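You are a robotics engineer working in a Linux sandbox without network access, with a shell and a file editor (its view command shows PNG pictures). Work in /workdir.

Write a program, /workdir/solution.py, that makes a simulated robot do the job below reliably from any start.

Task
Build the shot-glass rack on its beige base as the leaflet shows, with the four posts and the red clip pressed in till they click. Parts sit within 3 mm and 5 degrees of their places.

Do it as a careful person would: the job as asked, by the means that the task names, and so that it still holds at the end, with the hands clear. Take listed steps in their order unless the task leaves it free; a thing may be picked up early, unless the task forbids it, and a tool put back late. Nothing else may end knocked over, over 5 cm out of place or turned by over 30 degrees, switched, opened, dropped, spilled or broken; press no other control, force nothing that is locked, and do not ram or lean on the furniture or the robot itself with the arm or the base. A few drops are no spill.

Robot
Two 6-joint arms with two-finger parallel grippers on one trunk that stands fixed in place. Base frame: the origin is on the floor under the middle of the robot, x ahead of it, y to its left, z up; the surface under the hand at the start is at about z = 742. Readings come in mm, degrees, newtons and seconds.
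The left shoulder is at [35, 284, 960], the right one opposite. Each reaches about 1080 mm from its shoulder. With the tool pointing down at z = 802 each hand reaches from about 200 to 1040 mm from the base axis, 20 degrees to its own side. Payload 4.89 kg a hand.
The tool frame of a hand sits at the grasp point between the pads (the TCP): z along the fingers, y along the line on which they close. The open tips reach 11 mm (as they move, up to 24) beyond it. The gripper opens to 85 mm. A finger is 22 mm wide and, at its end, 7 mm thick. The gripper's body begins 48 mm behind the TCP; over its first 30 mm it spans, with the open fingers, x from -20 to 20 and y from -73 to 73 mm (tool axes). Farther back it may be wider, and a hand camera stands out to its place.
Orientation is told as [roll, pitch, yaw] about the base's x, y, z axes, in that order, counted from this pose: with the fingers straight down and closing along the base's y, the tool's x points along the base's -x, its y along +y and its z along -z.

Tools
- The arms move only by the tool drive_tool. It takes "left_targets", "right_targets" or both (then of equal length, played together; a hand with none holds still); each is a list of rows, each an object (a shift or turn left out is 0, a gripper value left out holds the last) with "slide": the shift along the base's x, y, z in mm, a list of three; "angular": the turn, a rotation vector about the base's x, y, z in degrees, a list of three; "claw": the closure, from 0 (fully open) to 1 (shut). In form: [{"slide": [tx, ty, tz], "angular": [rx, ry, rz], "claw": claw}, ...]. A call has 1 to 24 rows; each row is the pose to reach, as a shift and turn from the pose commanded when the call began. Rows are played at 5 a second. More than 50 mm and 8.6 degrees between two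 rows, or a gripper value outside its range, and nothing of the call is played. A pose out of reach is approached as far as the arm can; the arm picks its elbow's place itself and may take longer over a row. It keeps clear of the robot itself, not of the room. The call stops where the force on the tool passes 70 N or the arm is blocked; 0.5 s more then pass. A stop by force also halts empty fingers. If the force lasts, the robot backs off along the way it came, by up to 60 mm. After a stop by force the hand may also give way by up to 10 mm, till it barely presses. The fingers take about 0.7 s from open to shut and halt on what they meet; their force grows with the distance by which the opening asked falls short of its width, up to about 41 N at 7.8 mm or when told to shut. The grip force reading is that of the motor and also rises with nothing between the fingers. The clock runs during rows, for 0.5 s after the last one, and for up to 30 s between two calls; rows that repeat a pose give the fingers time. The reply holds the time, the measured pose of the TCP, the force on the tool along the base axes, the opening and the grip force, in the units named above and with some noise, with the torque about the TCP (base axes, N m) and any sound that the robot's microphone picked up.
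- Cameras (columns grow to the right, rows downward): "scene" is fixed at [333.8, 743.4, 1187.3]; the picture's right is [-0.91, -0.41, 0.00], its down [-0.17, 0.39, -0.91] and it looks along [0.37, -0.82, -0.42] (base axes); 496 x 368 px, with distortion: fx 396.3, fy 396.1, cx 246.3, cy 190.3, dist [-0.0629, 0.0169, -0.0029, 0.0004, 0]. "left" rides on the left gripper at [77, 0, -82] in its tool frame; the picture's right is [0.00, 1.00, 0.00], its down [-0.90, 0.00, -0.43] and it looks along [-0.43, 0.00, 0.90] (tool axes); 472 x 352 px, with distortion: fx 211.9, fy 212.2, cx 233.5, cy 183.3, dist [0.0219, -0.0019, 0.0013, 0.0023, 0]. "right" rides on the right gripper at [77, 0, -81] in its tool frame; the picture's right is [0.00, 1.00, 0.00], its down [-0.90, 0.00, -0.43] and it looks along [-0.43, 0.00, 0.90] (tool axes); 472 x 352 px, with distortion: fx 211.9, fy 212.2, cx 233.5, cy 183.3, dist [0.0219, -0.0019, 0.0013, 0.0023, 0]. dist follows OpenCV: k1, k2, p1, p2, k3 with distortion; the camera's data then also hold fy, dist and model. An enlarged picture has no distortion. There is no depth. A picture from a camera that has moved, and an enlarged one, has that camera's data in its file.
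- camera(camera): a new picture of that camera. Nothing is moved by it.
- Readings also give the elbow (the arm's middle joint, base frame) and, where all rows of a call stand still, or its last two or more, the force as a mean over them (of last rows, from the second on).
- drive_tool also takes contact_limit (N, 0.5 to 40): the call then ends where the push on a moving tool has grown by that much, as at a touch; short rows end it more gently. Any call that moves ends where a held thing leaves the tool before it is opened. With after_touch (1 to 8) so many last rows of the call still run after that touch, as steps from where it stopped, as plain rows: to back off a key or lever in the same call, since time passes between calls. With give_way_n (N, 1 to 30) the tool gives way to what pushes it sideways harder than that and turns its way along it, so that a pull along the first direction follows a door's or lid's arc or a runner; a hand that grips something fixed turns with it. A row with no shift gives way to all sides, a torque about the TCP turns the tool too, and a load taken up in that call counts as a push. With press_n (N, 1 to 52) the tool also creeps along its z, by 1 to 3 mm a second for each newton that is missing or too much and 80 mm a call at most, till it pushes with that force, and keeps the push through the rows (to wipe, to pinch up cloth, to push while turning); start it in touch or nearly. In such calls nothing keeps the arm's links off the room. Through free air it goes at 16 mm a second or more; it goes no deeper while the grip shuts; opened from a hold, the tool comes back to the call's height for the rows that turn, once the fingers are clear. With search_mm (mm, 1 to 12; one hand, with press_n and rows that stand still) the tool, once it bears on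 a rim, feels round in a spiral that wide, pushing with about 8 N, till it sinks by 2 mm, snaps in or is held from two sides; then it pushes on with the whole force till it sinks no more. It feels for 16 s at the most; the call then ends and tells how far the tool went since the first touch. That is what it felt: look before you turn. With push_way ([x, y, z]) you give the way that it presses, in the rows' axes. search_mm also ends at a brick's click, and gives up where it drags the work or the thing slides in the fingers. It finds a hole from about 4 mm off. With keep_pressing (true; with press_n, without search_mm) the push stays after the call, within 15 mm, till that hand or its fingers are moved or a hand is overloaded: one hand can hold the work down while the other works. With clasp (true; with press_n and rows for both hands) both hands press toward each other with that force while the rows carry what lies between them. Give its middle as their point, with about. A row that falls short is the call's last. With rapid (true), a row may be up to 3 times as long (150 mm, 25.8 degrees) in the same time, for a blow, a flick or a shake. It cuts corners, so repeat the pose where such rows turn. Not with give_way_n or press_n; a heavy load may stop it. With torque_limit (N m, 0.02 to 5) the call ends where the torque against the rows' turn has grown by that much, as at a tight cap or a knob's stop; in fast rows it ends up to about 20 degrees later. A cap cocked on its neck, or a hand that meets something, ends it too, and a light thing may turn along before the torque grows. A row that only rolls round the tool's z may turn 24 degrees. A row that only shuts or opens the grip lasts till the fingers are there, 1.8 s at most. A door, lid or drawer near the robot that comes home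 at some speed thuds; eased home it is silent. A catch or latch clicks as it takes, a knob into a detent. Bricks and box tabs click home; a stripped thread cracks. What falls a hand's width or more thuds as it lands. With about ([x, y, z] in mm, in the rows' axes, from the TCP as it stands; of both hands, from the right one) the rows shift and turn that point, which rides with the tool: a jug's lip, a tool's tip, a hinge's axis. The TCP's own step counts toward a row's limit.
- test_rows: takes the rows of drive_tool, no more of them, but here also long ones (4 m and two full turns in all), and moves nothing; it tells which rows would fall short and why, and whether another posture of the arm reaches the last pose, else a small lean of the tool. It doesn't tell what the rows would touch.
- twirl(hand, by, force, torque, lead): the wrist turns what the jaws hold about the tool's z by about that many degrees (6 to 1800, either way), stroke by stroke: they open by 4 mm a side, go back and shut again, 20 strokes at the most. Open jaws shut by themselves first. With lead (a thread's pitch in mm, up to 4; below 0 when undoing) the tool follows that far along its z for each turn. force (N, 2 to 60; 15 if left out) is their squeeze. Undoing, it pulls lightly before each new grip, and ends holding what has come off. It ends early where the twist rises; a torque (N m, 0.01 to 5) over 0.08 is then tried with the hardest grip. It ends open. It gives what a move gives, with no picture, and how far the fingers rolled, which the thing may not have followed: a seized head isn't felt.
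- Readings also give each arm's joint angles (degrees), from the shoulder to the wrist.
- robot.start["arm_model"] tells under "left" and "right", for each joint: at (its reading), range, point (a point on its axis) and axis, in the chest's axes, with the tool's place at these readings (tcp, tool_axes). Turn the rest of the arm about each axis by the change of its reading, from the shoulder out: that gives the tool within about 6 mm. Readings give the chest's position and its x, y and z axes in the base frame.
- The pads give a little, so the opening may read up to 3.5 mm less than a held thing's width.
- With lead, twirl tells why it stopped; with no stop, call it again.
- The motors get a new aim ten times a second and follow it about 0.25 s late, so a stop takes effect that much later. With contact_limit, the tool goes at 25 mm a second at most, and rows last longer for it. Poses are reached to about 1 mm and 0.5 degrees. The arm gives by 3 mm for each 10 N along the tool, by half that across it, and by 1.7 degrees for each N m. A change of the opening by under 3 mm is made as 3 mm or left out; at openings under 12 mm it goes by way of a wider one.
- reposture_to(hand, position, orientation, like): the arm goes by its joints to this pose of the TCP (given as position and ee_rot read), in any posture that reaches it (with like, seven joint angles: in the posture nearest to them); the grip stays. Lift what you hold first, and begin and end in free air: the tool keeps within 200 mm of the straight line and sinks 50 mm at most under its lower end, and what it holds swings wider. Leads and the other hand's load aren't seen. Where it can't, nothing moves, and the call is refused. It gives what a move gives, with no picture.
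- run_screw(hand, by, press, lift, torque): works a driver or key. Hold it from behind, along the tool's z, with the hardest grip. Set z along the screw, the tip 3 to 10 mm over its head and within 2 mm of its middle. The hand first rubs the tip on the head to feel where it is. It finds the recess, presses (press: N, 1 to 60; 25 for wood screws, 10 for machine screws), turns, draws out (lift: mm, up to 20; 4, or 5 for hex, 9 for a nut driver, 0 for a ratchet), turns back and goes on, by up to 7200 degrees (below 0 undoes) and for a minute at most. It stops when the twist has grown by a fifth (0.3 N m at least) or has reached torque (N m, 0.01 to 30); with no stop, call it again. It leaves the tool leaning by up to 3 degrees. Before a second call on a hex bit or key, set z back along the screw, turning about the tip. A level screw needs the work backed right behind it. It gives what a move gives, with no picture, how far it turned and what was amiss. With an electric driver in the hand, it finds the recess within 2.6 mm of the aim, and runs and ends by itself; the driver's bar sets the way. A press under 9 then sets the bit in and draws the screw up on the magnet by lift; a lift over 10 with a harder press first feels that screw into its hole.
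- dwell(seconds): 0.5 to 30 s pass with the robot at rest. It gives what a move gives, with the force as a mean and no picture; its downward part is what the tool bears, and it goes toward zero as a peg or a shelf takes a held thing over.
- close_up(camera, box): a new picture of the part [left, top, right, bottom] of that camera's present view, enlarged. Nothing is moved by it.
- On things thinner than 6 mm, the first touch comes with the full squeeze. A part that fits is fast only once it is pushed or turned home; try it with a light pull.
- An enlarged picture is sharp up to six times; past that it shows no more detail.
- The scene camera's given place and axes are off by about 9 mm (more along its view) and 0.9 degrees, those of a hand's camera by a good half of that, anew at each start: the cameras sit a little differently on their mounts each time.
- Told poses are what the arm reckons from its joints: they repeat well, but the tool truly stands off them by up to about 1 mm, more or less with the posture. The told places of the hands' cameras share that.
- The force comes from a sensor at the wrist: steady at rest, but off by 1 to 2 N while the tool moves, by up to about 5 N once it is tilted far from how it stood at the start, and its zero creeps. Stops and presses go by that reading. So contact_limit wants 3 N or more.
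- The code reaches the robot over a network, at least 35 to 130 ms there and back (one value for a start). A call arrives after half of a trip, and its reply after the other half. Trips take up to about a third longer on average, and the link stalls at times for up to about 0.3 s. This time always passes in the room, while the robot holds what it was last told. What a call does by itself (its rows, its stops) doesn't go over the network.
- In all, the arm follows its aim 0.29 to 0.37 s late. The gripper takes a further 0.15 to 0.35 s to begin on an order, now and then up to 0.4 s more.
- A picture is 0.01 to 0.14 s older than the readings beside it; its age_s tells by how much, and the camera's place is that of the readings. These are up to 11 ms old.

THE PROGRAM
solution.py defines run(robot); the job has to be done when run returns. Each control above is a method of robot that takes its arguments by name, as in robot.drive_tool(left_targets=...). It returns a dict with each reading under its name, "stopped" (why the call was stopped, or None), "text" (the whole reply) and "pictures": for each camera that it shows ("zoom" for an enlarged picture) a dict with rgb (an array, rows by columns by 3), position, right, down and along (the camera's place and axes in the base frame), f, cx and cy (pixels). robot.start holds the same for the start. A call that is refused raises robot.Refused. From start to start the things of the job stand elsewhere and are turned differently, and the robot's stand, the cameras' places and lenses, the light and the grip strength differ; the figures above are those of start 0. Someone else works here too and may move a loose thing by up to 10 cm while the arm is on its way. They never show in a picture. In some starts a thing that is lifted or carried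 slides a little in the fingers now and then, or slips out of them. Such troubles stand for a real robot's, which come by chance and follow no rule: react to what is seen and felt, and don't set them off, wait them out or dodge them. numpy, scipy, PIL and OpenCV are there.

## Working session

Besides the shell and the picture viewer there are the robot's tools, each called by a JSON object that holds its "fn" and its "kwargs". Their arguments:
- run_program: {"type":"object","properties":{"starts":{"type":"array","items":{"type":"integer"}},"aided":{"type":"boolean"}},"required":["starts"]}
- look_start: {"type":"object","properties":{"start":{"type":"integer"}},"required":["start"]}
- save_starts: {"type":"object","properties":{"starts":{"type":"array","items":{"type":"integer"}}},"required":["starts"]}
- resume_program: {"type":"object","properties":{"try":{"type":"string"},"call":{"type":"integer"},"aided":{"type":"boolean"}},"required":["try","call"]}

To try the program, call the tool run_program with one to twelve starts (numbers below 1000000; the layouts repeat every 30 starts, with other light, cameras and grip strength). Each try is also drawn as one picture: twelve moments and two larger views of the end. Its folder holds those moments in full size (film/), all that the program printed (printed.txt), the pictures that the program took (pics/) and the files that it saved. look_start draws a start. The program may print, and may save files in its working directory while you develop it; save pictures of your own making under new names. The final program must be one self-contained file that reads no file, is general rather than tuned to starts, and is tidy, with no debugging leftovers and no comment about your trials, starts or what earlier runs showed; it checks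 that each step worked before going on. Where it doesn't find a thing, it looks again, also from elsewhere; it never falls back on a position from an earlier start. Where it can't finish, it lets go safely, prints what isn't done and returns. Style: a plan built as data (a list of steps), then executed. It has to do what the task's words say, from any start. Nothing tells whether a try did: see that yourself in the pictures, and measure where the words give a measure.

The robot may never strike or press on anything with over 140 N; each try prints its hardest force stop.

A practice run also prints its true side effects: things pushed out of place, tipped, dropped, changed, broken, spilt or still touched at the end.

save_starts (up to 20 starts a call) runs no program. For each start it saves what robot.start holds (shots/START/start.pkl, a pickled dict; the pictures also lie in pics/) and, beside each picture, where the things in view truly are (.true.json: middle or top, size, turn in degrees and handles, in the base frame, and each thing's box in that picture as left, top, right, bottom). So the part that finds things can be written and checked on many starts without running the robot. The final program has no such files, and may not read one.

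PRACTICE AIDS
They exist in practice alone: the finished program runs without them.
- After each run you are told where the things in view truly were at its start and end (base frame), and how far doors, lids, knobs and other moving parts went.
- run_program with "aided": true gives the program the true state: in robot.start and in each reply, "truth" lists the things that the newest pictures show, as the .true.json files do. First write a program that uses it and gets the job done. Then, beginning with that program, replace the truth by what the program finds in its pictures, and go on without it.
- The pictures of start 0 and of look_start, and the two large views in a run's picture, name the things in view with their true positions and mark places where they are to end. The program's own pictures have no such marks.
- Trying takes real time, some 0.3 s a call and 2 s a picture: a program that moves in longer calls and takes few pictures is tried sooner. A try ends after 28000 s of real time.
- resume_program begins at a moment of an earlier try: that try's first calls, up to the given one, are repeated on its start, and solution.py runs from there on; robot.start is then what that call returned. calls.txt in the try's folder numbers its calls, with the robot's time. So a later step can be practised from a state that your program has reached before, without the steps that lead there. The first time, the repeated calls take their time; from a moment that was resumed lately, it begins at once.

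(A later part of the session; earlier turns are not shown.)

```bash
cd /workdir && cat src/c_vision.py
```

```text
# ---------------------------------------------------------------- vision

# Chroma is log(red / green), log(blue / green), against the camera's own grey.
CHROMA = {"beige": (0.08, -0.16), "blue": (-0.6, 0.65), "green": (-0.65, -0.45),
          "red": (1.2, 0.0), "grey": (0, 0)}
# The mix of red, green and blue in which a lit face of each colour stands out.
STANDS_OUT = {"beige": (1.1, 0, -1), "blue": (-0.7, -0.3, 1.05), "green": (-0.5, 1.05, -0.5),
              "red": (1, -0.5, -0.5), "grey": (1, 1, 1)}

# How far a fit may move a thing: shift (mm) and turn (degrees) along and about x, y, z.
FREE = np.array([4, 4, 6, 1, 1, 1.5])
ON_TABLE = np.array([5, 5, 0.05, 0.02, 0.02, 8])
IN_JAWS = np.array([5, 1, 5, 0.7, 4, 0.7])
TUMBLED = np.array([6, 6, 6, 10, 10, 10])
NEARLY = np.array([2.5, 2.5, 2.5, 0.3, 0.3, 0.4])
SLIDES = sorted(itertools.product(range(-16, 17, 8), [0], (0, 7, 14), [0], range(-30, 31, 5), [0]), key=norm)
SHIFTS = sorted(itertools.product(range(-24, 25, 8), (0, -7, 7), [0], [0], [0], [0]), key=norm)
SLIDES_UP = [(0, 0, -z, 0, pitch, 0) for z, pitch in [(0, 0), (8, 0), (8, 4), (8, -4), (18, 9), (18, -9)]]
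SCATTER = np.vstack([np.zeros(6), np.random.default_rng(0).triangular(-1.3, 0, 1.3, (2500, 6))])


class Thing:
    """Something of a known kind at a pose, and how well the pictures bore that out.

    Its riders are the things that are fixed to it, with poses in its own frame.
    """

    def __init__(self, kind, T, quality=1, riders=()):
        self.kind, self.pose, self.quality, self.riders = kind, T, quality, riders
        self.shape = KINDS[kind].shape

    @property
    def middle(self):
        return apply(self.pose, self.shape.middle)

    @property
    def ends(self):
        half = (self.shape.high - self.shape.middle) * np.eye(3)[self.shape.axis]
        return apply(self.pose, [self.shape.middle - half, self.shape.middle + half])

    @property
    def leans(self):
        return self.kind.endswith("divider") and 0.3 < abs(self.pose[2, 2]) < 0.94

    @property
    def pieces(self):
        return [self] + [rider.moved(self.pose) for rider in self.riders]

    def corners(self, margin=0):
        limits = zip(self.shape.low - margin, self.shape.high + margin)
        return apply(self.pose, list(itertools.product(*limits)))

    def clearance(self, other):
        return self.shape.clearance(self.pose, other.shape, other.pose)

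    def hides(self, points, eye, grow):
        back = inv(self.pose)
        return self.shape.hides(apply(back, points), apply(back, eye), grow)

    def overlaps(self, other):
        """Whether the two can't both be there."""
        return any(a.shape.distance(apply(inv(a.pose) @ b.pose, b.shape.spots)).min() < 0.5
                   for a, b in ((self, other), (other, self)))

    def moved(self, T):
        return Thing(self.kind, T @ self.pose, self.quality, self.riders)

    def rated(self, quality):
        return Thing(self.kind, self.pose, quality, self.riders)


def likeness(rgb, colour):
    """From 0 to 1, how well these white-balanced pixels match the colour."""
    logs = np.log(np.maximum(rgb, 0) + 4)
    chroma = logs[..., ::2] - logs[..., 1:2]
    wanted = np.array(CHROMA[colour], np.float32)
    if colour == "grey":
        return np.exp(-(chroma ** 2).sum(-1) / 0.16 ** 2)
    strength = chroma @ wanted / (wanted @ wanted)
    aside = norm(chroma - strength[..., None] * wanted, axis=-1)
    allowed = 0.08 + 0.4 * norm(chroma, axis=-1)
    return np.clip(strength * 2 - 0.3, 0, 1) * np.exp(-(aside / allowed) ** 2)


def told_pose(picture):
    axes = np.c_[picture["right"], picture["down"], picture["along"]]
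    T = pose(picture["position"])
    T[:3, :3] = Rotation.from_matrix(axes).as_matrix()
    return T


def white_of(picture):
    pixels = picture["rgb"].reshape(-1, 3).astype(np.float32)
    pixels = pixels[(pixels.min(1) > 40) & (pixels.max(1) < 245)]
    return np.median(pixels / pixels[:, 1:2], axis=0)


class View:
    """A hand camera's picture, free of distortion, with the camera's place."""

    def __init__(self, picture, arm, other):
        self.arm = arm
        self.told = told_pose(picture)
        self.shift = np.eye(4)
        self.tool = self.told @ inv(arm.mount)
        self.hands = [(gripper_shape(round(arm.gap), whole=False), self.tool),
                      (gripper_shape(round(other.gap)), other.tool)]
        self.f = picture["f"]
        self.K = np.array([[self.f, 0, picture["cx"]], [0, picture.get("fy", self.f), picture["cy"]],
                           [0, 0, 1]])
        image = picture["rgb"].astype(np.float32) / arm.white
        self.size = image.shape[1::-1]
        if "dist" in picture:
            maps = cv2.initUndistortRectifyMap(self.K, np.array(picture["dist"], float), None,
                                               self.K, self.size, cv2.CV_32FC1)
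            image = cv2.remap(image, *maps, cv2.INTER_CUBIC, borderMode=cv2.BORDER_REPLICATE)
        self.image = cv2.GaussianBlur(image, (0, 0), 0.7)
        slope = norm(np.diff(self.image[::3], axis=1), axis=2)
        self.grain = max(0.5, float(np.percentile(slope, 35)))

    @property
    def camera(self):
        return self.shift @ self.told @ self.arm.mount_error

    @property
    def eye(self):
        return self.camera[:3, 3]

    def project(self, points):
        """Pixels and depths of these points."""
        local = apply(inv(self.camera), points)
        return (local @ self.K.T)[:, :2] / np.maximum(local[:, 2:], 1e-3), local[:, 2]

    def sees(self, points, others=()):
        """Which points are in the picture, and not behind the hands or the other things."""
        pixels, depth = self.project(points)
        seen = (depth > 20) & (pixels > 3).all(1) & (pixels < np.array(self.size) - 4).all(1)
        for shape, T in self.hands + [(t.shape, t.pose) for t in others]:
            back = inv(T)
            seen[seen] = ~shape.hides(apply(back, points[seen]), apply(back, self.eye), 0.5)
        return seen

    def sample(self, pixels):
        if not pixels.size:
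            return np.zeros((*pixels.shape[:2], 3), np.float32)
        pixels = pixels.astype(np.float32)
        return cv2.remap(self.image, pixels[..., 0], pixels[..., 1], cv2.INTER_CUBIC,
                         borderMode=cv2.BORDER_REPLICATE)

    def colour_match(self, thing, others):
        """How well each of the thing's spots has its colour; NaN for those out of sight."""
        spots = apply(thing.pose, thing.shape.spots)
        match = likeness(self.sample(self.project(spots)[0][None])[0], thing.shape.colour)
        return np.where(self.sees(spots, [*others, *thing.pieces[1:]]), match, np.nan)

    def visible_marks(self, thing, others):
        """Rows of point, tangent and the change of colour that is expected across the edge."""
        pieces, rows = thing.pieces, []
        for piece in pieces:
            eye = apply(inv(piece.pose), self.eye)
            marks = piece.shape.marks_from(eye)
            sight = unit(eye - marks[:, :3])
            facing = (marks[:, 6:9] * sight).sum(1) > 0.3 * norm(marks[:, 6:9], axis=1) - 1e-6
            facing &= np.abs((marks[:, 3:6] * sight).sum(1)) < 0.93
            marks = marks[facing]
            marks = carried(piece.pose, marks[~piece.shape.hides(marks[:, :3], eye)])
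            marks = marks[self.sees(marks[:, :3], [*others, *(p for p in pieces if p is not piece)])]
            rows.append(np.c_[marks[:, :6], marks[:, 9:] * STANDS_OUT[piece.shape.colour]])
        return np.vstack(rows)

    def profiles(self, points, tangents, steps):
        """The colours across an edge at each point, and the way across it in the room."""
        pixels, depth = self.project(points)
        along = unit(self.project(points + 0.1 * tangents)[0] - pixels)
        across = along[:, ::-1] * (1, -1)
        local = apply(inv(self.camera), points)
        way = np.c_[across, -(across * local[:, :2]).sum(1) / depth] @ self.camera[:3, :3].T
        strip = pixels[:, None] + steps[:, None] * across[:, None]
        return sum(self.sample(strip + k * along[:, None]) for k in (-1.2, 0, 1.2)) / 3, way

    def free(self):
        """1 where the picture shows the room, 0 where it shows a hand."""
        columns, rows = np.meshgrid(*(np.arange(2, n, 4) for n in self.size))
        rays = np.c_[columns.ravel(), rows.ravel(), np.ones(rows.size)] @ inv(self.K).T
        free = self.sees(apply(self.camera, 200 * rays)).reshape(rows.shape)
        return cv2.resize(cv2.erode(free.astype(np.float32), None), self.size)


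class Edges:
    """The edges that the views show within reach mm of each visible mark of a thing."""

    def __init__(self, views, thing, others, reach):
        shown = [view.visible_marks(thing, others) for view in views]
        marks = np.vstack(shown)
        self.count = len(marks)
        self.points, tangents, expected = np.split(marks, 3, axis=1)
        self.lengthwise = np.abs(tangents @ thing.pose[:3, thing.shape.axis]) > 0.99
        if not self.enough:
            return
        owner = np.repeat(np.arange(len(views)), [len(m) for m in shown])
        self.by_view = [owner == k for k in range(len(views))]
        parts = list(zip(views, self.by_view))
        self.pixel = np.concatenate([view.project(self.points[own])[1] / view.f for view, own in parts])
        half = np.ceil(max(3, reach / np.percentile(self.pixel, 25))) + 1
        steps = np.arange(-half, half + 0.1, 0.5)
        profiles = [view.profiles(self.points[own], tangents[own], steps) for view, own in parts]
        profile, self.way = map(np.concatenate, zip(*profiles))

        change = profile[:, 2:] - profile[:, :-2]
        slope = norm(change, axis=2)
        before, slope, after = slope[:, :-2], slope[:, 1:-1], slope[:, 2:]
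        rising = (change[:, 1:-1] * expected[:, None]).sum(2)
        grain = np.array([view.grain for view in views])[owner, None]
        peak = slope * ((slope >= before) & (slope > after) & (rising >= 0) & (slope > 1.5 * grain + 1))
        self.strength = np.sqrt(peak / np.maximum(peak.max(1, keepdims=True), 1e-6))
        between = 0.25 * (before - after) / np.minimum(before - 2 * slope + after, -1e-6)
        self.offsets = (steps[2:-2] + np.clip(between, -0.5, 0.5)) * self.pixel[:, None]

    @property
    def enough(self):
        return self.count >= 10 and (~self.lengthwise).sum() >= 4

    def jacobian(self, frame):
        """How far each mark moves toward its edge as the thing shifts and turns in the frame."""
        way = self.way @ frame[:3, :3]
        return np.c_[way, np.radians(np.cross(apply(inv(frame), self.points), way))]

    def support(self, shifts):
        """How well the edges bear out each column of shifts of the marks."""
        spread = int(2 * (0.7 / np.median(self.pixel) + 0.6))
        near = np.pad(self.strength.astype(np.float32), ((0, 0), (spread + 1,) * 2))
        near = cv2.blur(cv2.dilate(near, np.ones((1, 2 * spread + 1))), (spread | 1, 1))
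        index = np.round(2 * shifts / self.pixel[:, None]).astype(int) + near.shape[1] // 2
        found = np.take_along_axis(near, np.clip(index, 0, near.shape[1] - 1), 1)
        return sum(found[group].mean(0) for group in self.groups())

    def nearest(self, window):
        """For each mark, the offset and strength of the best edge within the window."""
        window = np.maximum(window, 0.3 + 0.5 * self.pixel[:, None])
        strength = self.strength * (np.abs(self.offsets) < window)
        best = np.arange(self.count), (strength * np.exp(-(self.offsets / window) ** 2)).argmax(1)
        return self.offsets[best], strength[best]

    def groups(self):
        """The marks along the shape's axis and those across it, as far as there are enough."""
        return [group for group in (self.lengthwise, ~self.lengthwise) if group.sum() > 3]


def fit(thing, views, freedom=ON_TABLE, others=(), axes=np.eye(3)):
    """Moves a thing, within its freedom about these axes, until its edges meet the views'.

    The quality is the share of marks that found their edge (along the shape's axis, across it
    or in one view, whichever is least), lowered where a loose thing's colour is wrong.
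    """
    frame = pose(thing.middle)
    frame[:3, :3] = axes
    reach = freedom[:3].max()
    edges = Edges(views, thing, others, 1.5 * reach)
    if not edges.enough:
        return thing.rated(0)
    jacobian = edges.jacobian(frame)
    trials = SCATTER * np.minimum(freedom, reach / np.maximum(np.abs(jacobian).max(0), 1e-3))
    v = trials[edges.support(jacobian @ trials.T).argmax()].copy()
    for window in (2, 1.3, 0.9, 0.7, None):
        moved = thing.moved(frame @ from_vector(v) @ inv(frame))
        edges = Edges(views, moved, others, 2.5)
        if not edges.enough:
            return thing.rated(0)
        offset, strength = edges.nearest(window or 0)
        if window is None:
            break
        jacobian, noise = edges.jacobian(frame @ pose(v[:3])), 0.15 + 0.3 * edges.pixel
        step = np.zeros(6)
        for scale in (1, 0.5, 0.25):
            miss = (offset - jacobian @ step) / np.maximum(noise, window * scale)
            weight = 0.2 * strength / noise ** 2 / (1 + miss ** 2) ** 2
            normal = jacobian.T @ (jacobian * weight[:, None]) + np.diag(freedom ** -2.0)
            step = np.linalg.solve(normal, jacobian.T @ (weight * offset) - v / freedom ** 2)
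        v += step
    groups = edges.groups() + [group for group in edges.by_view if group.sum() > 15]
    quality = min(strength[group].sum() / (group.sum() + 2) for group in groups)
    if thing.kind == "base":
        return moved.rated(quality)
    match = np.array([view.colour_match(moved, others) for view in views])
    match = np.sort(np.nanmean(match[:, ~np.isnan(match).all(0)], axis=0))
    worst = match[:1 + (len(match) > 5)]
    return moved.rated(quality * min(1, 0.1 + 2.5 * worst.mean()) if len(worst) else quality)


def best_of(things):
    return max(things, key=lambda thing: thing.quality, default=None)


def search(thing, views, freedom, others, axes, starts, enough=0.6):
    """The best fit from these shifts and turns of the thing, tried until one is good enough."""
    frame = pose(thing.middle)
    frame[:3, :3] = axes
    best = thing.rated(0)
    for start in starts:
        found = thing.moved(frame @ from_vector(start) @ inv(frame))
        for _ in range(3):
            before, found = found, fit(found, views, freedom, others, axes)
            best = best_of([best, found])
            if found.quality < 0.25 or norm(found.corners() - before.corners(), axis=1).max() < 3:
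                break
        if best.quality > enough:
            break
    return best


def template(thing):
    """The marks (points and angles, in two groups) and the spots that show from above."""
    marks = np.vstack([carried(piece.pose, piece.shape.marks_from(apply(inv(piece.pose), (0, 0, 1e4))))
                       for piece in thing.pieces])
    points, tangents, normals = np.split(marks[:, :9], 3, axis=1)
    eyes = [(x, y, 1e4) for x in (-2e3, 2e3) for y in (-2e3, 2e3)]
    shown = sum(~np.any([piece.hides(points, eye, -0.5) for piece in thing.pieces], axis=0)
                for eye in eyes) >= 3
    shown &= (np.abs(tangents[:, 2]) < 0.9) & (normals[:, 2] >= 0.28 * norm(normals, axis=1))
    angles = np.degrees(np.arctan2(tangents[:, 1], tangents[:, 0]))
    lengthwise = np.abs(tangents @ thing.pose[:3, thing.shape.axis]) > 0.99
    groups = []
    for group in (shown & lengthwise, shown & ~lengthwise):
        keep = np.random.default_rng(0).permutation(np.flatnonzero(group))[:70]
        groups += [(points[keep], angles[keep])] * bool(len(keep))
    spots = apply(thing.pose, thing.shape.spots)
    for rider in thing.pieces[1:]:
        spots = spots[~rider.hides(spots, (0, 0, 1e4), 0)]
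    return groups, spots


class TopView:
    """The views merged into maps of the table from above, one for each height."""

    CELL = 2.0
    BORDER = 120

    def __init__(self, views, table, low, high):
        self.views, self.table = views, table
        self.cells = np.ceil((np.array(high) - low) / self.CELL).astype(int)
        self.origin = np.array(low, float)
        self.layers, self.maps = {}, {}

    def layer(self, height):
        """Edge directions (as doubled angles) and colours in the plane at this height."""
        if height not in self.layers:
            size = tuple(self.cells + 2 * self.BORDER)
            corner = self.origin - self.BORDER * self.CELL
            plane = np.array([[self.CELL, 0, corner[0]], [0, self.CELL, corner[1]],
                              [0, 0, self.table + height], [0, 0, 1]])
            x, y = (corner[k] + self.CELL * np.arange(size[k], dtype=np.float32) for k in (0, 1))
            total, weights = 0, 1e-6
            for view in self.views:
                drop = view.eye[2] - self.table - height
                shrink = min(1, 1.3 * drop / view.f / self.CELL)
                source = np.dstack([view.image, view.free])
                if shrink < 0.9:
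                    source = cv2.GaussianBlur(source, (0, 0), 0.5 / shrink)
                warp = view.K @ inv(view.camera)[:3] @ plane
                flat = cv2.warpPerspective(source, warp, size,
                                           flags=cv2.INTER_LINEAR | cv2.WARP_INVERSE_MAP)
                rgb = np.ascontiguousarray(flat[..., :3])
                gx, gy = (cv2.Sobel(rgb, -1, k, 1 - k, scale=1 / 8) for k in (1, 0))
                xx, yy, xy = (cv2.transform(g, np.ones((1, 3))) for g in (gx * gx, gy * gy, gx * gy))
                energy = xx + yy + np.float32((1.5 * view.grain + 3) ** 2)
                slant = ((x - view.eye[0]) ** 2 + (y[:, None] - view.eye[1]) ** 2) / drop ** 2
                weight = (cv2.erode(flat[..., 3], None) * (slant < 1.7) / (1 + slant) ** 3 / shrink
                          * (drop > 50)).astype(np.float32)
                total = total + weight[..., None] * np.dstack([(yy - xx) / energy, -2 * xy / energy, rgb])
                weights = weights + weight
            self.layers[height] = (total / weights[..., None]).astype(np.float16)
        return self.layers[height]

    def response(self, height, wanted):
        """In percent, where an edge runs at the wanted angle or where the wanted colour shows."""
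        key = (round(height / 4) * 4, wanted)
        if key not in self.maps:
            layer = self.layer(key[0]).astype(np.float32)
            if wanted in CHROMA:
                found = likeness(layer[..., 2:], wanted)
            else:
                angle = np.radians(2 * wanted)
                found = layer[..., :2] @ np.float32([np.cos(angle), np.sin(angle)])
                found = (found + cv2.dilate(found, cv2.getStructuringElement(cv2.MORPH_CROSS, (3, 3)))) / 2
            self.maps[key] = np.round(100 * found).astype(np.int8)
        return self.maps[key]

    def average(self, points, wanted):
        total = np.zeros(self.cells[::-1], np.int16)
        for point, what in zip(points, wanted):
            column, row = np.round(point[:2] / self.CELL).astype(int) + self.BORDER
            total += self.response(point[2], what)[row:row + len(total), column:column + total.shape[1]]
        return np.maximum(total, 0).astype(np.float32) / (100 * len(points))

    def guesses(self, resting, yaws, count, taken=()):
        """A thing that rests at the origin, at the places where it matches best outside taken."""
        groups, spots = template(resting)
        best, best_yaw = np.zeros((2, *self.cells[::-1]), np.float32)
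        for yaw in yaws:
            turned = turn(yaw=yaw)
            score = self.average(apply(turned, spots), itertools.repeat(resting.shape.colour))
            for points, angles in groups:
                wanted = np.round((angles + yaw) / 15) % 12 * 15
                score *= np.sqrt(self.average(apply(turned, points), wanted))
            best_yaw[score > best] = yaw
            best = np.maximum(best, score)
        self.maps.clear()
        for thing in taken:
            outline = np.round((thing.corners()[:, :2] - self.origin) / self.CELL).astype(np.int32)
            cv2.fillConvexPoly(best, cv2.convexHull(outline), 0)
        found = []
        while len(found) < count and best.max() > 0.1:
            row, column = np.unravel_index(best.argmax(), best.shape)
            x, y = self.origin + self.CELL * np.array([column, row])
            guess = resting.moved(pose((x, y, self.table), (0, 0, best_yaw[row, column])))
            found.append(guess.rated(best.max()))
            cv2.circle(best, (int(column), int(row)), 6, 0, -1)
        return found

    def confirm(self, thing, others=()):
        """Fits a thing in the views that show it most sharply; two of them have to agree."""
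        def sharpness(view):
            return min(1, view.f / norm(view.eye - thing.middle))

        def merit(view):
            return view.sees(thing.corners()).mean() ** 2 * view.f / norm(view.eye - thing.middle) ** 2

        views = sorted(self.views, key=merit)[-3:]
        fits = [fit(thing, [view], others=others) for view in views]
        shares = [t.quality * (view.sees(t.corners()).mean() * sharpness(view)) ** 0.3
                  for t, view in zip(fits, views)]
        return fits[np.argmax(shares)].rated(np.mean(sorted(shares)[-2:]))

    def find(self, kind, taken):
        """Where things of this kind may rest on the table, outside the things in taken."""
        found = []
        for rest in KINDS[kind].rests:
            for guess in self.guesses(Thing(kind, rest.pose), rest.yaws, 4 * KINDS[kind].count, taken):
                found.append(self.confirm(guess))
                if np.ptp(rest.yaws) > 180:
                    turned = guess.pose @ inv(rest.pose) @ turn(yaw=180) @ rest.pose
                    found.append(self.confirm(Thing(kind, turned)))
        return found

    def find_fallen(self, kind, others):
        """The best fit for a part that may lie any way up among the other things, or None."""
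        def is_new(thing):
            return not any(map(thing.overlaps, others))

        found = []
        for tilted in (False, True):
            guesses = [guess for rest in fallen_rests(kind, tilted)
                       for guess in self.guesses(Thing(kind, rest.pose), rest.yaws, 3)]
            for guess in sorted(filter(is_new, guesses), key=lambda guess: -guess.quality)[:20]:
                found.append(search(guess, self.views, TUMBLED, others, guess.pose[:3, :3], [np.zeros(6)]))
            best = best_of(filter(is_new, found))
            if best and best.quality > 0.6:
                break
        return best

    def find_near(self, thing, span, step, count=3):
        """The best guesses for a thing on the table that has turned by no more than span."""
        yaw = np.degrees(np.arctan2(thing.pose[1, 0], thing.pose[0, 0]))
        return self.guesses(thing.moved(inv(thing.pose)), yaw + np.arange(-span, span + 1, step), count)


def sight_base(view, base):
    """Where the base seems to be in the view of a camera whose mounting is not known yet."""
    middle, best = base.pose[:2, 3], base.rated(0)
    for height in base.pose[2, 3] + np.array([0, 7, -7, 14, -14, 21, -21]):
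        guesses = TopView([view], height, middle - 36, middle + 36).find_near(base, 4.5, 1.5, 1)
        best = best_of([best] + [fit(guess, [view], FREE) for guess in guesses])
        if best.quality > 0.85:
            break
    return best


def calibrate(arms, views, base):
    """Sets the cameras' mounting errors so that all views put the base at one place."""
    sightings = [(view, sight_base(view, base)) for view in views]
    sightings = [(view, inv(view.camera) @ t.pose) for view, t in sightings if t.quality > 0.6]
    if any(sum(view.arm is arm for view, _ in sightings) < 2 for arm in arms):
        raise Trouble("the base does not show clearly enough to calibrate the cameras")
    points = np.array([(x, y, 42) for x, y in CORNERS])

    def unpack(x, arm):
        own = x[1:].reshape(2, 9)[arms.index(arm)]
        return own[:6], base.pose @ pose((own[6], own[7], x[0]), (0, 0, own[8]))

    def misses(x):
        found = [x[:1] / 2] + [unpack(x, arm)[0] / np.repeat([6, 0.6], 3) for arm in arms]
        for view, sighting in sightings:
            error, T = unpack(x, view.arm)
            seen = view.told @ from_vector(error) @ sighting
            found.append(2 * (apply(seen, points) - apply(T, points)).ravel())
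        return np.concatenate(found)

    x = least_squares(misses, np.zeros(19)).x
    if np.abs(misses(x)[13:]).max() > 5:
        raise Trouble("the views of the base do not agree")
    for arm in arms:
        error, T = unpack(x, arm)
        arm.mount_error = from_vector(error)
    ends = [Thing("base", T @ turn(yaw=end)) for end in (0, 180)]
    return max(ends, key=lambda base: sum(fit(base, [view]).quality for view in views))
```

```bash
cd /workdir && cat src/d_arms.py src/e_grasps.py
```

```text
# ---------------------------------------------------------------- arms

FLIP = turn(pitch=180)
UPPER_ARM, FOREARM, WRIST_ASIDE, WRIST_LINK, WRIST_BACK = 425, 392, 134, 100, 242
STRETCH_RANGE, ROLL_LIMIT = (250, 806), 168


def tool_pose(xyz, pitch=0, yaw=0):
    return pose(xyz, (0, pitch, yaw)) @ FLIP


class Arm:
    """One arm's readings, geometry, camera and load."""

    def __init__(self, name, start):
        self.name = name
        self.side = 1 if name == "left" else -1
        self.shoulder = np.add(start["chest position"], (60, 420 * self.side, 0))
        self.home = tool_pose((380, 450 * self.side, 1100))
        self.read(start)
        picture = start["pictures"][name]
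        self.mount = inv(self.tool) @ told_pose(picture)
        self.mount_error = np.eye(4)
        self.white = white_of(picture)
        self.frame = np.array(picture["rgb"].shape[1::-1])
        self.focal, self.centre = picture["f"], (picture["cx"], picture["cy"])
        self.load = self.grasp = None

    def read(self, reply):
        self.tool = pose(reply[f"{self.name}_position"], reply[f"{self.name}_ee_rot"]) @ FLIP
        self.gap = reply[f"{self.name}_finger_gap"]

    @property
    def held(self):
        """The load, with its pose in the room."""
        return self.load.moved(self.tool)

    def solids(self, T):
        """The shapes and poses of the hand and its load, were the tool at T."""
        load = [(self.load.shape, T @ self.load.pose)] if self.load else []
        return [(gripper_shape(round(self.gap)), T)] + load

    def wrist(self, position, pointing):
        """The wrist's three joints, from the tool inward, and the level axis of the innermost."""
        outer = position - WRIST_BACK * pointing
        x, y, _ = outer - self.shoulder
        heading = np.arctan2(y, x) + self.side * np.arcsin(min(1, WRIST_ASIDE / np.hypot(x, y)))
        across = np.array([-np.sin(heading), np.cos(heading), 0])
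        middle = outer - WRIST_LINK * unit(np.cross(pointing, across))
        return outer, middle, middle + self.side * WRIST_ASIDE * across, self.side * across

    def unrolled(self, position, pointing):
        """The tool's pose with its last joint at 0."""
        outer, middle, *_ = self.wrist(position, pointing)
        T, x = pose(position), unit(middle - outer)
        T[:3, :3] = np.c_[x, np.cross(pointing, x), pointing]
        return T

    def posture(self, T):
        """The arm's stretch and the roll of its last joint at this tool pose."""
        inner = self.wrist(T[:3, 3], T[:3, 2])[2]
        x, y, _ = T[:3, 0] @ self.unrolled(T[:3, 3], T[:3, 2])[:3, :3]
        return norm(inner - self.shoulder), np.degrees(np.arctan2(y, x))

    def balls(self, T):
        """Centres and radii of balls that make up the arm and the hand, were the tool at T."""
        outer, middle, inner, outward = self.wrist(T[:3, 3], T[:3, 2])
        stretch, way = norm(inner - self.shoulder), unit(inner - self.shoulder)
        along = min(UPPER_ARM, (stretch ** 2 + UPPER_ARM ** 2 - FOREARM ** 2) / (2 * stretch))
        up = self.side * np.cross(way, outward)
        elbow = self.shoulder + along * way + np.sqrt(UPPER_ARM ** 2 - along ** 2) * up
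        joints = [apply(T, (0, 0, -100)), outer, middle, inner, elbow,
                  elbow - 138 * outward, self.shoulder - 138 * outward]
        links = [np.c_[np.linspace(a, b + 20 * unit(b - a), 12), np.full(12, radius)]
                 for a, b, radius in zip(joints, joints[1:], (42, 42, 42, 45, 60, 58))]
        skin = apply(T, gripper_shape(round(self.gap)).skin[::6])
        return np.vstack([*links, np.c_[skin, np.zeros(len(skin))]])

    def distance(self, T, other, other_T):
        """The gap between this arm and the other, with their tools at these poses."""
        a, b = self.balls(T), other.balls(other_T)
        return (cdist(a[:, :3], b[:, :3]) - a[:, 3:] - b[:, 3]).min()

    def reaches(self, T):
        stretch, roll = self.posture(T)
        return STRETCH_RANGE[0] < stretch < STRETCH_RANGE[1] and abs(roll) < ROLL_LIMIT

    def within_reach(self, T):
        """The pose, drawn toward the shoulder as far as is needed to reach it."""
        while self.posture(T)[0] > STRETCH_RANGE[1]:
            T = pose(8 * unit((self.shoulder - T[:3, 3]) * (1, 1, 0))) @ T
        return T

    def path(self, start, goal, count):
        """Poses along a straight move, turning the way round that the last joint allows."""
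        rolls = self.posture(start)[1], self.posture(goal)[1]
        poses = []
        for t in np.arange(1, count + 1) / count:
            T = start + t * (goal - start)
            poses.append(self.unrolled(T[:3, 3], unit(T[:3, 2])) @ turn(yaw=np.interp(t, (0, 1), rolls)))
        return poses

    def rows_needed(self, start, goal, stride):
        poses = [start, *self.path(start, goal, 6)]
        steps = np.array([difference(b, a) for a, b in zip(poses, poses[1:])])
        rows = max(norm(steps[:, :3], axis=1).max() / stride, norm(steps[:, 3:], axis=1).max() / 8)
        return max(1, int(np.ceil(6 * rows)))


class Hands:
    """Moves the two arms and takes their pictures."""

    def __init__(self, robot):
        self.robot = robot
        self.lost = None
        self.clicked = False
        self.arms = [Arm(name, robot.start) for name in ("left", "right")]

    def other(self, arm):
        return self.arms[arm is self.arms[0]]

    def play(self, paths, claw=None, **options):
        for arm, path in paths.items():
            steps = [difference(T, arm.tool).tolist() for T in path]
            grip = {} if claw is None else {"claw": claw}
            options[f"{arm.name}_targets"] = [{"slide": s[:3], "angular": s[3:], **grip} for s in steps]
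        reply = self.robot.drive_tool(**options)
        self.clicked |= bool(re.search("heard:.*(snap|click)", reply["text"]))
        for arm in self.arms:
            arm.read(reply)
        for arm in self.arms:
            if arm.load and arm.gap < max(1, arm.grasp.width - 5):
                self.lost, arm.load = arm.held, None
                raise Trouble(f"the {self.lost.kind} slipped out of the jaws")
        return reply

    def move(self, goals, stride=48):
        """Moves the given arms straight to their goals, through free air."""
        count = max(arm.rows_needed(arm.tool, goal, stride) for arm, goal in goals.items())
        paths = {arm: arm.path(arm.tool, goal, count) + [goal] for arm, goal in goals.items()}
        left, right = self.arms
        both = [[arm.tool, *paths.get(arm, [arm.tool] * count)] for arm in self.arms]
        gaps = [left.distance(a, right, b) for a, b in zip(*both)]
        if min(gaps) < min(10, gaps[0] - 2):
            raise Trouble("the arms would meet")
        for part in np.array_split(np.arange(count + 1), 1 + count // 20):
            reply = self.play({arm: [path[k] for k in part] for arm, path in paths.items()})
            if reply["stopped"]:
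                raise Trouble(reply["stopped"])
        if any(np.abs(difference(goal, arm.tool)).max() > 5 for arm, goal in goals.items()):
            raise Trouble("a hand fell short of its goal")

    def feel(self, arm, goal, limit=5, stride=4):
        """Moves slowly toward the goal until a touch; gives the distance that is left."""
        count = min(23, arm.rows_needed(arm.tool, goal, stride))
        self.play({arm: arm.path(arm.tool, goal, count) + [goal]}, contact_limit=limit)
        return norm(difference(goal, arm.tool)[:3])

    def press(self, arm, force, sway=0, rows=12):
        """Pushes down, circling with this radius."""
        angles = np.linspace(0, 3 * np.pi, rows - 2)
        path = [pose((sway * np.cos(a), sway * np.sin(a), 0)) @ arm.tool for a in angles]
        self.play({arm: path + [arm.tool] * 2}, press_n=force, push_way=[0, 0, -1])

    def set_jaws(self, arm, gap):
        self.play({arm: [arm.tool] * 2}, claw=float(np.clip(1 - gap / 85, 0, 1)))

    def view(self, arm):
        return View(self.robot.camera(camera=arm.name)["pictures"][arm.name], arm, self.other(arm))

    def close_view(self, arm, points):
        """A picture of these points, as large as it can be."""
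        local = apply(inv(arm.tool @ arm.mount @ arm.mount_error), points)
        pixels = arm.focal * local[:, :2] / np.maximum(local[:, 2:], 10) + arm.centre
        low, high = (np.clip(p, 0, arm.frame) for p in (pixels.min(0), pixels.max(0)))
        size = arm.frame * max(1 / 6, *((high - low) / arm.frame))
        if size[0] > 0.9 * arm.frame[0]:
            return self.view(arm)
        corner = np.clip((low + high - size) / 2, 0, arm.frame - size)
        reply = self.robot.close_up(camera=arm.name, box=[*corner.tolist(), *(corner + size).tolist()])
        return View(reply["pictures"]["zoom"], arm, self.other(arm))


# ---------------------------------------------------------------- grasps

X, Y, Z = np.eye(3)
LOOK_BACK = 70
MEETING_POINT = (470, 0, 960)
PASSING_COST = 4


class Grasp:
    """A way to hold a part: the tool's pose in the part's frame.

    The pads close on the centre and their tips reach depth beyond it. Tilt leans the hand
    toward its camera.
    """

    def __init__(self, centre, pointing, camera_side, width, depth, tilt, cost, entries):
        self.frame = pose(centre)
        self.frame[:3, :3] = np.c_[camera_side, np.cross(pointing, camera_side), pointing]
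        self.hand = turn(pitch=-tilt) @ pose((0, 0, depth - fingertip(width)))
        self.pose = self.frame @ self.hand
        self.width, self.opening, self.cost = width, width + entries[0].play, cost
        self.entries = entries
        self.approaches = np.array([self.frame @ turn(roll=e.lean) @ pose((0, e.shift, 0)) @ self.hand
                                    for e in entries])


# How the open hand comes in: with this much play, shifted toward one finger and leaning about
# the part. The part centres and squares up as the jaws close.
Entry = namedtuple("Entry", "cost play shift lean")


def grasps(centre, pointing, camera_sides, width, depths, tilts, shift=0, lean=0, play=12, cost=0):
    """All combinations; the first depth is the best."""
    entries = sorted(Entry((play - gap) / 6 + abs(aside) / 4 + abs(angle) / 12, gap, aside, angle)
                     for gap in (play, 7) for angle in {0, -lean, lean}
                     for aside in {0, *(np.array([-1, -0.5, 0.5, 1]) * shift * (gap == play))})
    return [Grasp(centre, pointing, side, width, depth, tilt, cost + (depths[0] - depth) / 3, entries)
            for side, depth, tilt in itertools.product(camera_sides, depths, tilts)]


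def rail_grasps(offset):
    return [*grasps((offset, 0, 9), -Z, [X], 22, (7, 4.5, 2), (0, 12, 24), 4, 10, 11),
            *grasps((-45, 0, 8), -Y, [X, -X], 16, (7, 2), (0,), 4, 10),
            *grasps((0, 0, 7), Z, [X], 22, (7, 2), (0,), 4, 10, cost=2)]


DIVIDER_GRASPS = [*grasps((22, 0, 41), -Z, [X], 4, (9, 2, -1), (0, 12, 24), 4, play=16),
                  *grasps((-32, 0, 25), -Y, [X, -X], 50, (3.5, 1), (0,), 4, 10, cost=2)]
WIDE_TILTS = (0, -12, 12, -24, 24)
# For each part, the grasp that seats it comes first; the others take it as it may lie.
GRASPS = {
    "long divider": DIVIDER_GRASPS,
    "short divider": DIVIDER_GRASPS,
    "long rail": rail_grasps(30),
    "short rail": rail_grasps(10),
    "clip": [*grasps((0, 0, 31), -Z, [X], 6, (7, 4), (0, 15, 30), 3, play=10),
             *grasps((0, 0, 7), -Y, [Z, -Z], 35, (8, 5), (0, -18, 18, -36, 36), 4, 10),
             *grasps((0, 0, 4), -X, [-Z], 20, (0,), (0,), 4, 10, cost=2)],
    "post": [*grasps((0, 0, 42), -Z, [X], 20, (10,), (0, 15, 30, 45), 4),
             *grasps((0, 0, 19), -X, [Z, -Z], 20, (8.5, 6, 4), WIDE_TILTS, 8, 10),
             *grasps((0, 0, -1), -X, [Z, -Z], 11, (7, 4), (0,), 4, 10, cost=4),
             *grasps((0, 0, 66), -X, [Z, -Z], 8, (7, 4), (0,), 4, 10, cost=4),
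             *grasps((0, 0, 63), -Z, [X], 8, (6,), (0,), cost=8),
             *grasps((0, 0, 5), Z, [X], 11, (5,), (0,), cost=8)],
}

# One hand's hold on a part at a place. The part's pose is turned as suits the grasp, and the
# tool's pose is given in the part's frame.
Hold = namedtuple("Hold", "cost arm grasp part tool opening")
# The part goes from the giver's to the taker's grasp at these two tool poses.
Passing = namedtuple("Passing", "cost giver taker giving taking offered taken")
Lookout = namedtuple("Lookout", "cost tool")
Route = namedtuple("Route", "cost thing pick passings place lookout")


def cheapest(options):
    return min(filter(None, options), key=lambda option: option.cost, default=None)


def symmetries(kind):
    return [turn(yaw=yaw) for yaw in range(0, 360, 30 if kind == "post" else 180)]


def backed(tool, distance):
    return tool @ pose((0, 0, -distance))


def holds(arms, thing, picking):
    """The holds in which the hand points down well enough, cheapest first."""
    found = []
    for symmetry, grasp in itertools.product(symmetries(thing.kind), GRASPS[thing.kind]):
        part = thing.pose @ symmetry
        slants = np.degrees(np.arccos(np.clip(-grasp.approaches[:, :3, 2] @ part[2, :3], -1, 1)))
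        for k in np.flatnonzero(slants[:None if picking else 1] < 47):
            entry = grasp.entries[k]
            cost = (slants[k] / 20) ** 2 + entry.cost + grasp.cost * picking
            found += [Hold(cost, arm, grasp, part, grasp.approaches[k], grasp.width + entry.play)
                      for arm in arms]
    return sorted(found, key=lambda hold: hold.cost)


def strain(arm, tool):
    """The cost of the arm's posture, with room to lift the hand."""
    if not (arm.reaches(tool) and arm.reaches(raised(tool, LOOK_BACK))):
        return np.inf
    stretch, roll = arm.posture(tool)
    return stretch / 800 + max(0, stretch - 770) / 30 + abs(roll) / 250


def tightness(hold, obstacles, table):
    """The cost of the hand's nearness to other things, as it comes in and as it grips."""
    tool, hand = hold.part @ hold.tool, gripper_shape(hold.opening)
    if apply(tool, hand.skin)[:, 2].min() < table + 1.2:
        return np.inf
    stages = [(hand, backed(tool, 25)), (hand, tool), (gripper_shape(hold.grasp.width), tool)]
    room = min(shape.clearance(T, t.shape, t.pose, 8) for shape, T in stages for t in obstacles)
    return max(0, 5 - room) ** 2 / 5


def lookout(watcher, arm, tool, seat, obstacles):
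    """Where the other hand best sees across this hand's jaws, as they seat a part; or None."""
    options = []
    for angle, tilt in itertools.product(range(-45, 136, 15), (35, 50)):
        T = tool_pose(seat.middle + (0, 0, 20), -tilt, -angle * watcher.side) @ pose((50, 0, -233))
        cost = abs(T[:3, 1] @ tool[:3, 1]) + ((angle - 45) / 110) ** 2 + (tilt - 35) / 50
        options += [Lookout(cost, T)] * watcher.reaches(T)
    for option in sorted(options, key=lambda option: option.cost):
        gaps = itertools.chain(
            (watcher.distance(option.tool, arm, raised(tool, height)) for height in (0, 70)),
            (watcher.distance(T, arm, raised(tool, 50)) for T in watcher.path(watcher.home, option.tool, 8)),
            (gripper_shape(85).clearance(option.tool, t.shape, t.pose) for t in obstacles))
        if all(gap > 28 for gap in gaps):
            return option
    return None


@functools.cache
def passing(kind, giver, taker, giving, taking):
    """The cheapest way to pass a part on between these grasps, or None."""
    options = []
    for symmetry in symmetries(kind):
        offered, taken = giving.pose, symmetry @ taking.pose
        alike = abs(offered[:3, 1] @ taken[:3, 1])
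        if 0.1 < alike < 0.99 or abs(offered[:3, 2] @ taken[:3, 2]) > 0.7:
            continue
        up = -unit(offered[:3, 2] + taken[:3, 2])
        left = unit(taken[:3, 2] - offered[:3, 2]) * giver.side
        part = pose(MEETING_POINT)
        part[:3, :3] = [np.cross(left, up), left, up]
        offered, taken = part @ offered, part @ taken
        if giver.reaches(offered) and taker.reaches(taken):
            room = gripper_shape(giving.width).clearance(offered, gripper_shape(taking.opening), taken)
            cost = PASSING_COST + 3 * alike + max(0, 2 - room) ** 2 + abs(taker.posture(taken)[1]) / 250
            if room > 0.5:
                options.append(Passing(cost, giver, taker, giving, taking, offered, taken))
    return cheapest(options)


class Planner:
    """Finds the ways to take a part to one seat, with one hand or by passing it on."""

    def __init__(self, arms, seat, base, loose, table):
        self.arms, self.kind, self.table = arms, seat.kind, table
        self.obstacles = base.pieces + loose
        self.places, self.known = {}, {}
        for hold in holds(arms, seat, picking=False):
            tool = hold.part @ hold.tool
            blindness = max(0, norm((apply(tool, (77, 0, 0)) - base.middle)[:2]) - 110) / 25
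            cost = hold.cost + blindness + strain(hold.arm, tool)
            best = self.places.get((hold.arm, hold.grasp))
            if cost < (best.cost if best else 30):
                cost += tightness(hold, self.obstacles, table)
                view = lookout(arms[hold.arm is arms[0]], hold.arm, tool, seat, loose)
                if view:
                    route = Route(cost + 2 * view.cost, None, None, [], hold, view.tool)
                    self.places[hold.arm, hold.grasp] = cheapest([route, best])

    def onward(self, arm, grasp, passings_left=2):
        """The best route for a part that this arm holds with this grasp, or None."""
        key = arm, grasp, passings_left
            best = self.places.get((arm, grasp))
            taker = self.arms[arm is self.arms[0]]
            for taking in GRASPS[self.kind] if passings_left else []:
                rest = taking.cost == 0 and self.onward(taker, taking, passings_left - 1)
                if rest and not (best and best.cost < rest.cost + PASSING_COST):
                    step = passing(self.kind, arm, taker, grasp, taking)
                    best = cheapest([best, step and rest._replace(
                        cost=rest.cost + step.cost, passings=[step, *rest.passings])])
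            self.known[key] = best

    def route(self, thing):
        """The best route for a thing from where it rests, or None."""
        obstacles = [t for t in self.obstacles if t is not thing]
        least = min((place.cost for place in self.places.values()), default=np.inf)
        best = Route(60, thing, None, [], None, None)
        for pick in holds(self.arms, thing, picking=True):
            limit = best.cost - least - PASSING_COST * ((pick.arm, pick.grasp) not in self.places)
            cost = pick.cost
            if cost < limit:
                cost += strain(pick.arm, pick.part @ pick.tool)
            if cost < limit:
                cost += tightness(pick, obstacles, self.table)
            rest = cost < limit and self.onward(pick.arm, pick.grasp)
            if rest:
                best = cheapest([best, rest._replace(cost=cost + rest.cost, thing=thing, pick=pick)])
        return best if best.pick else None
```

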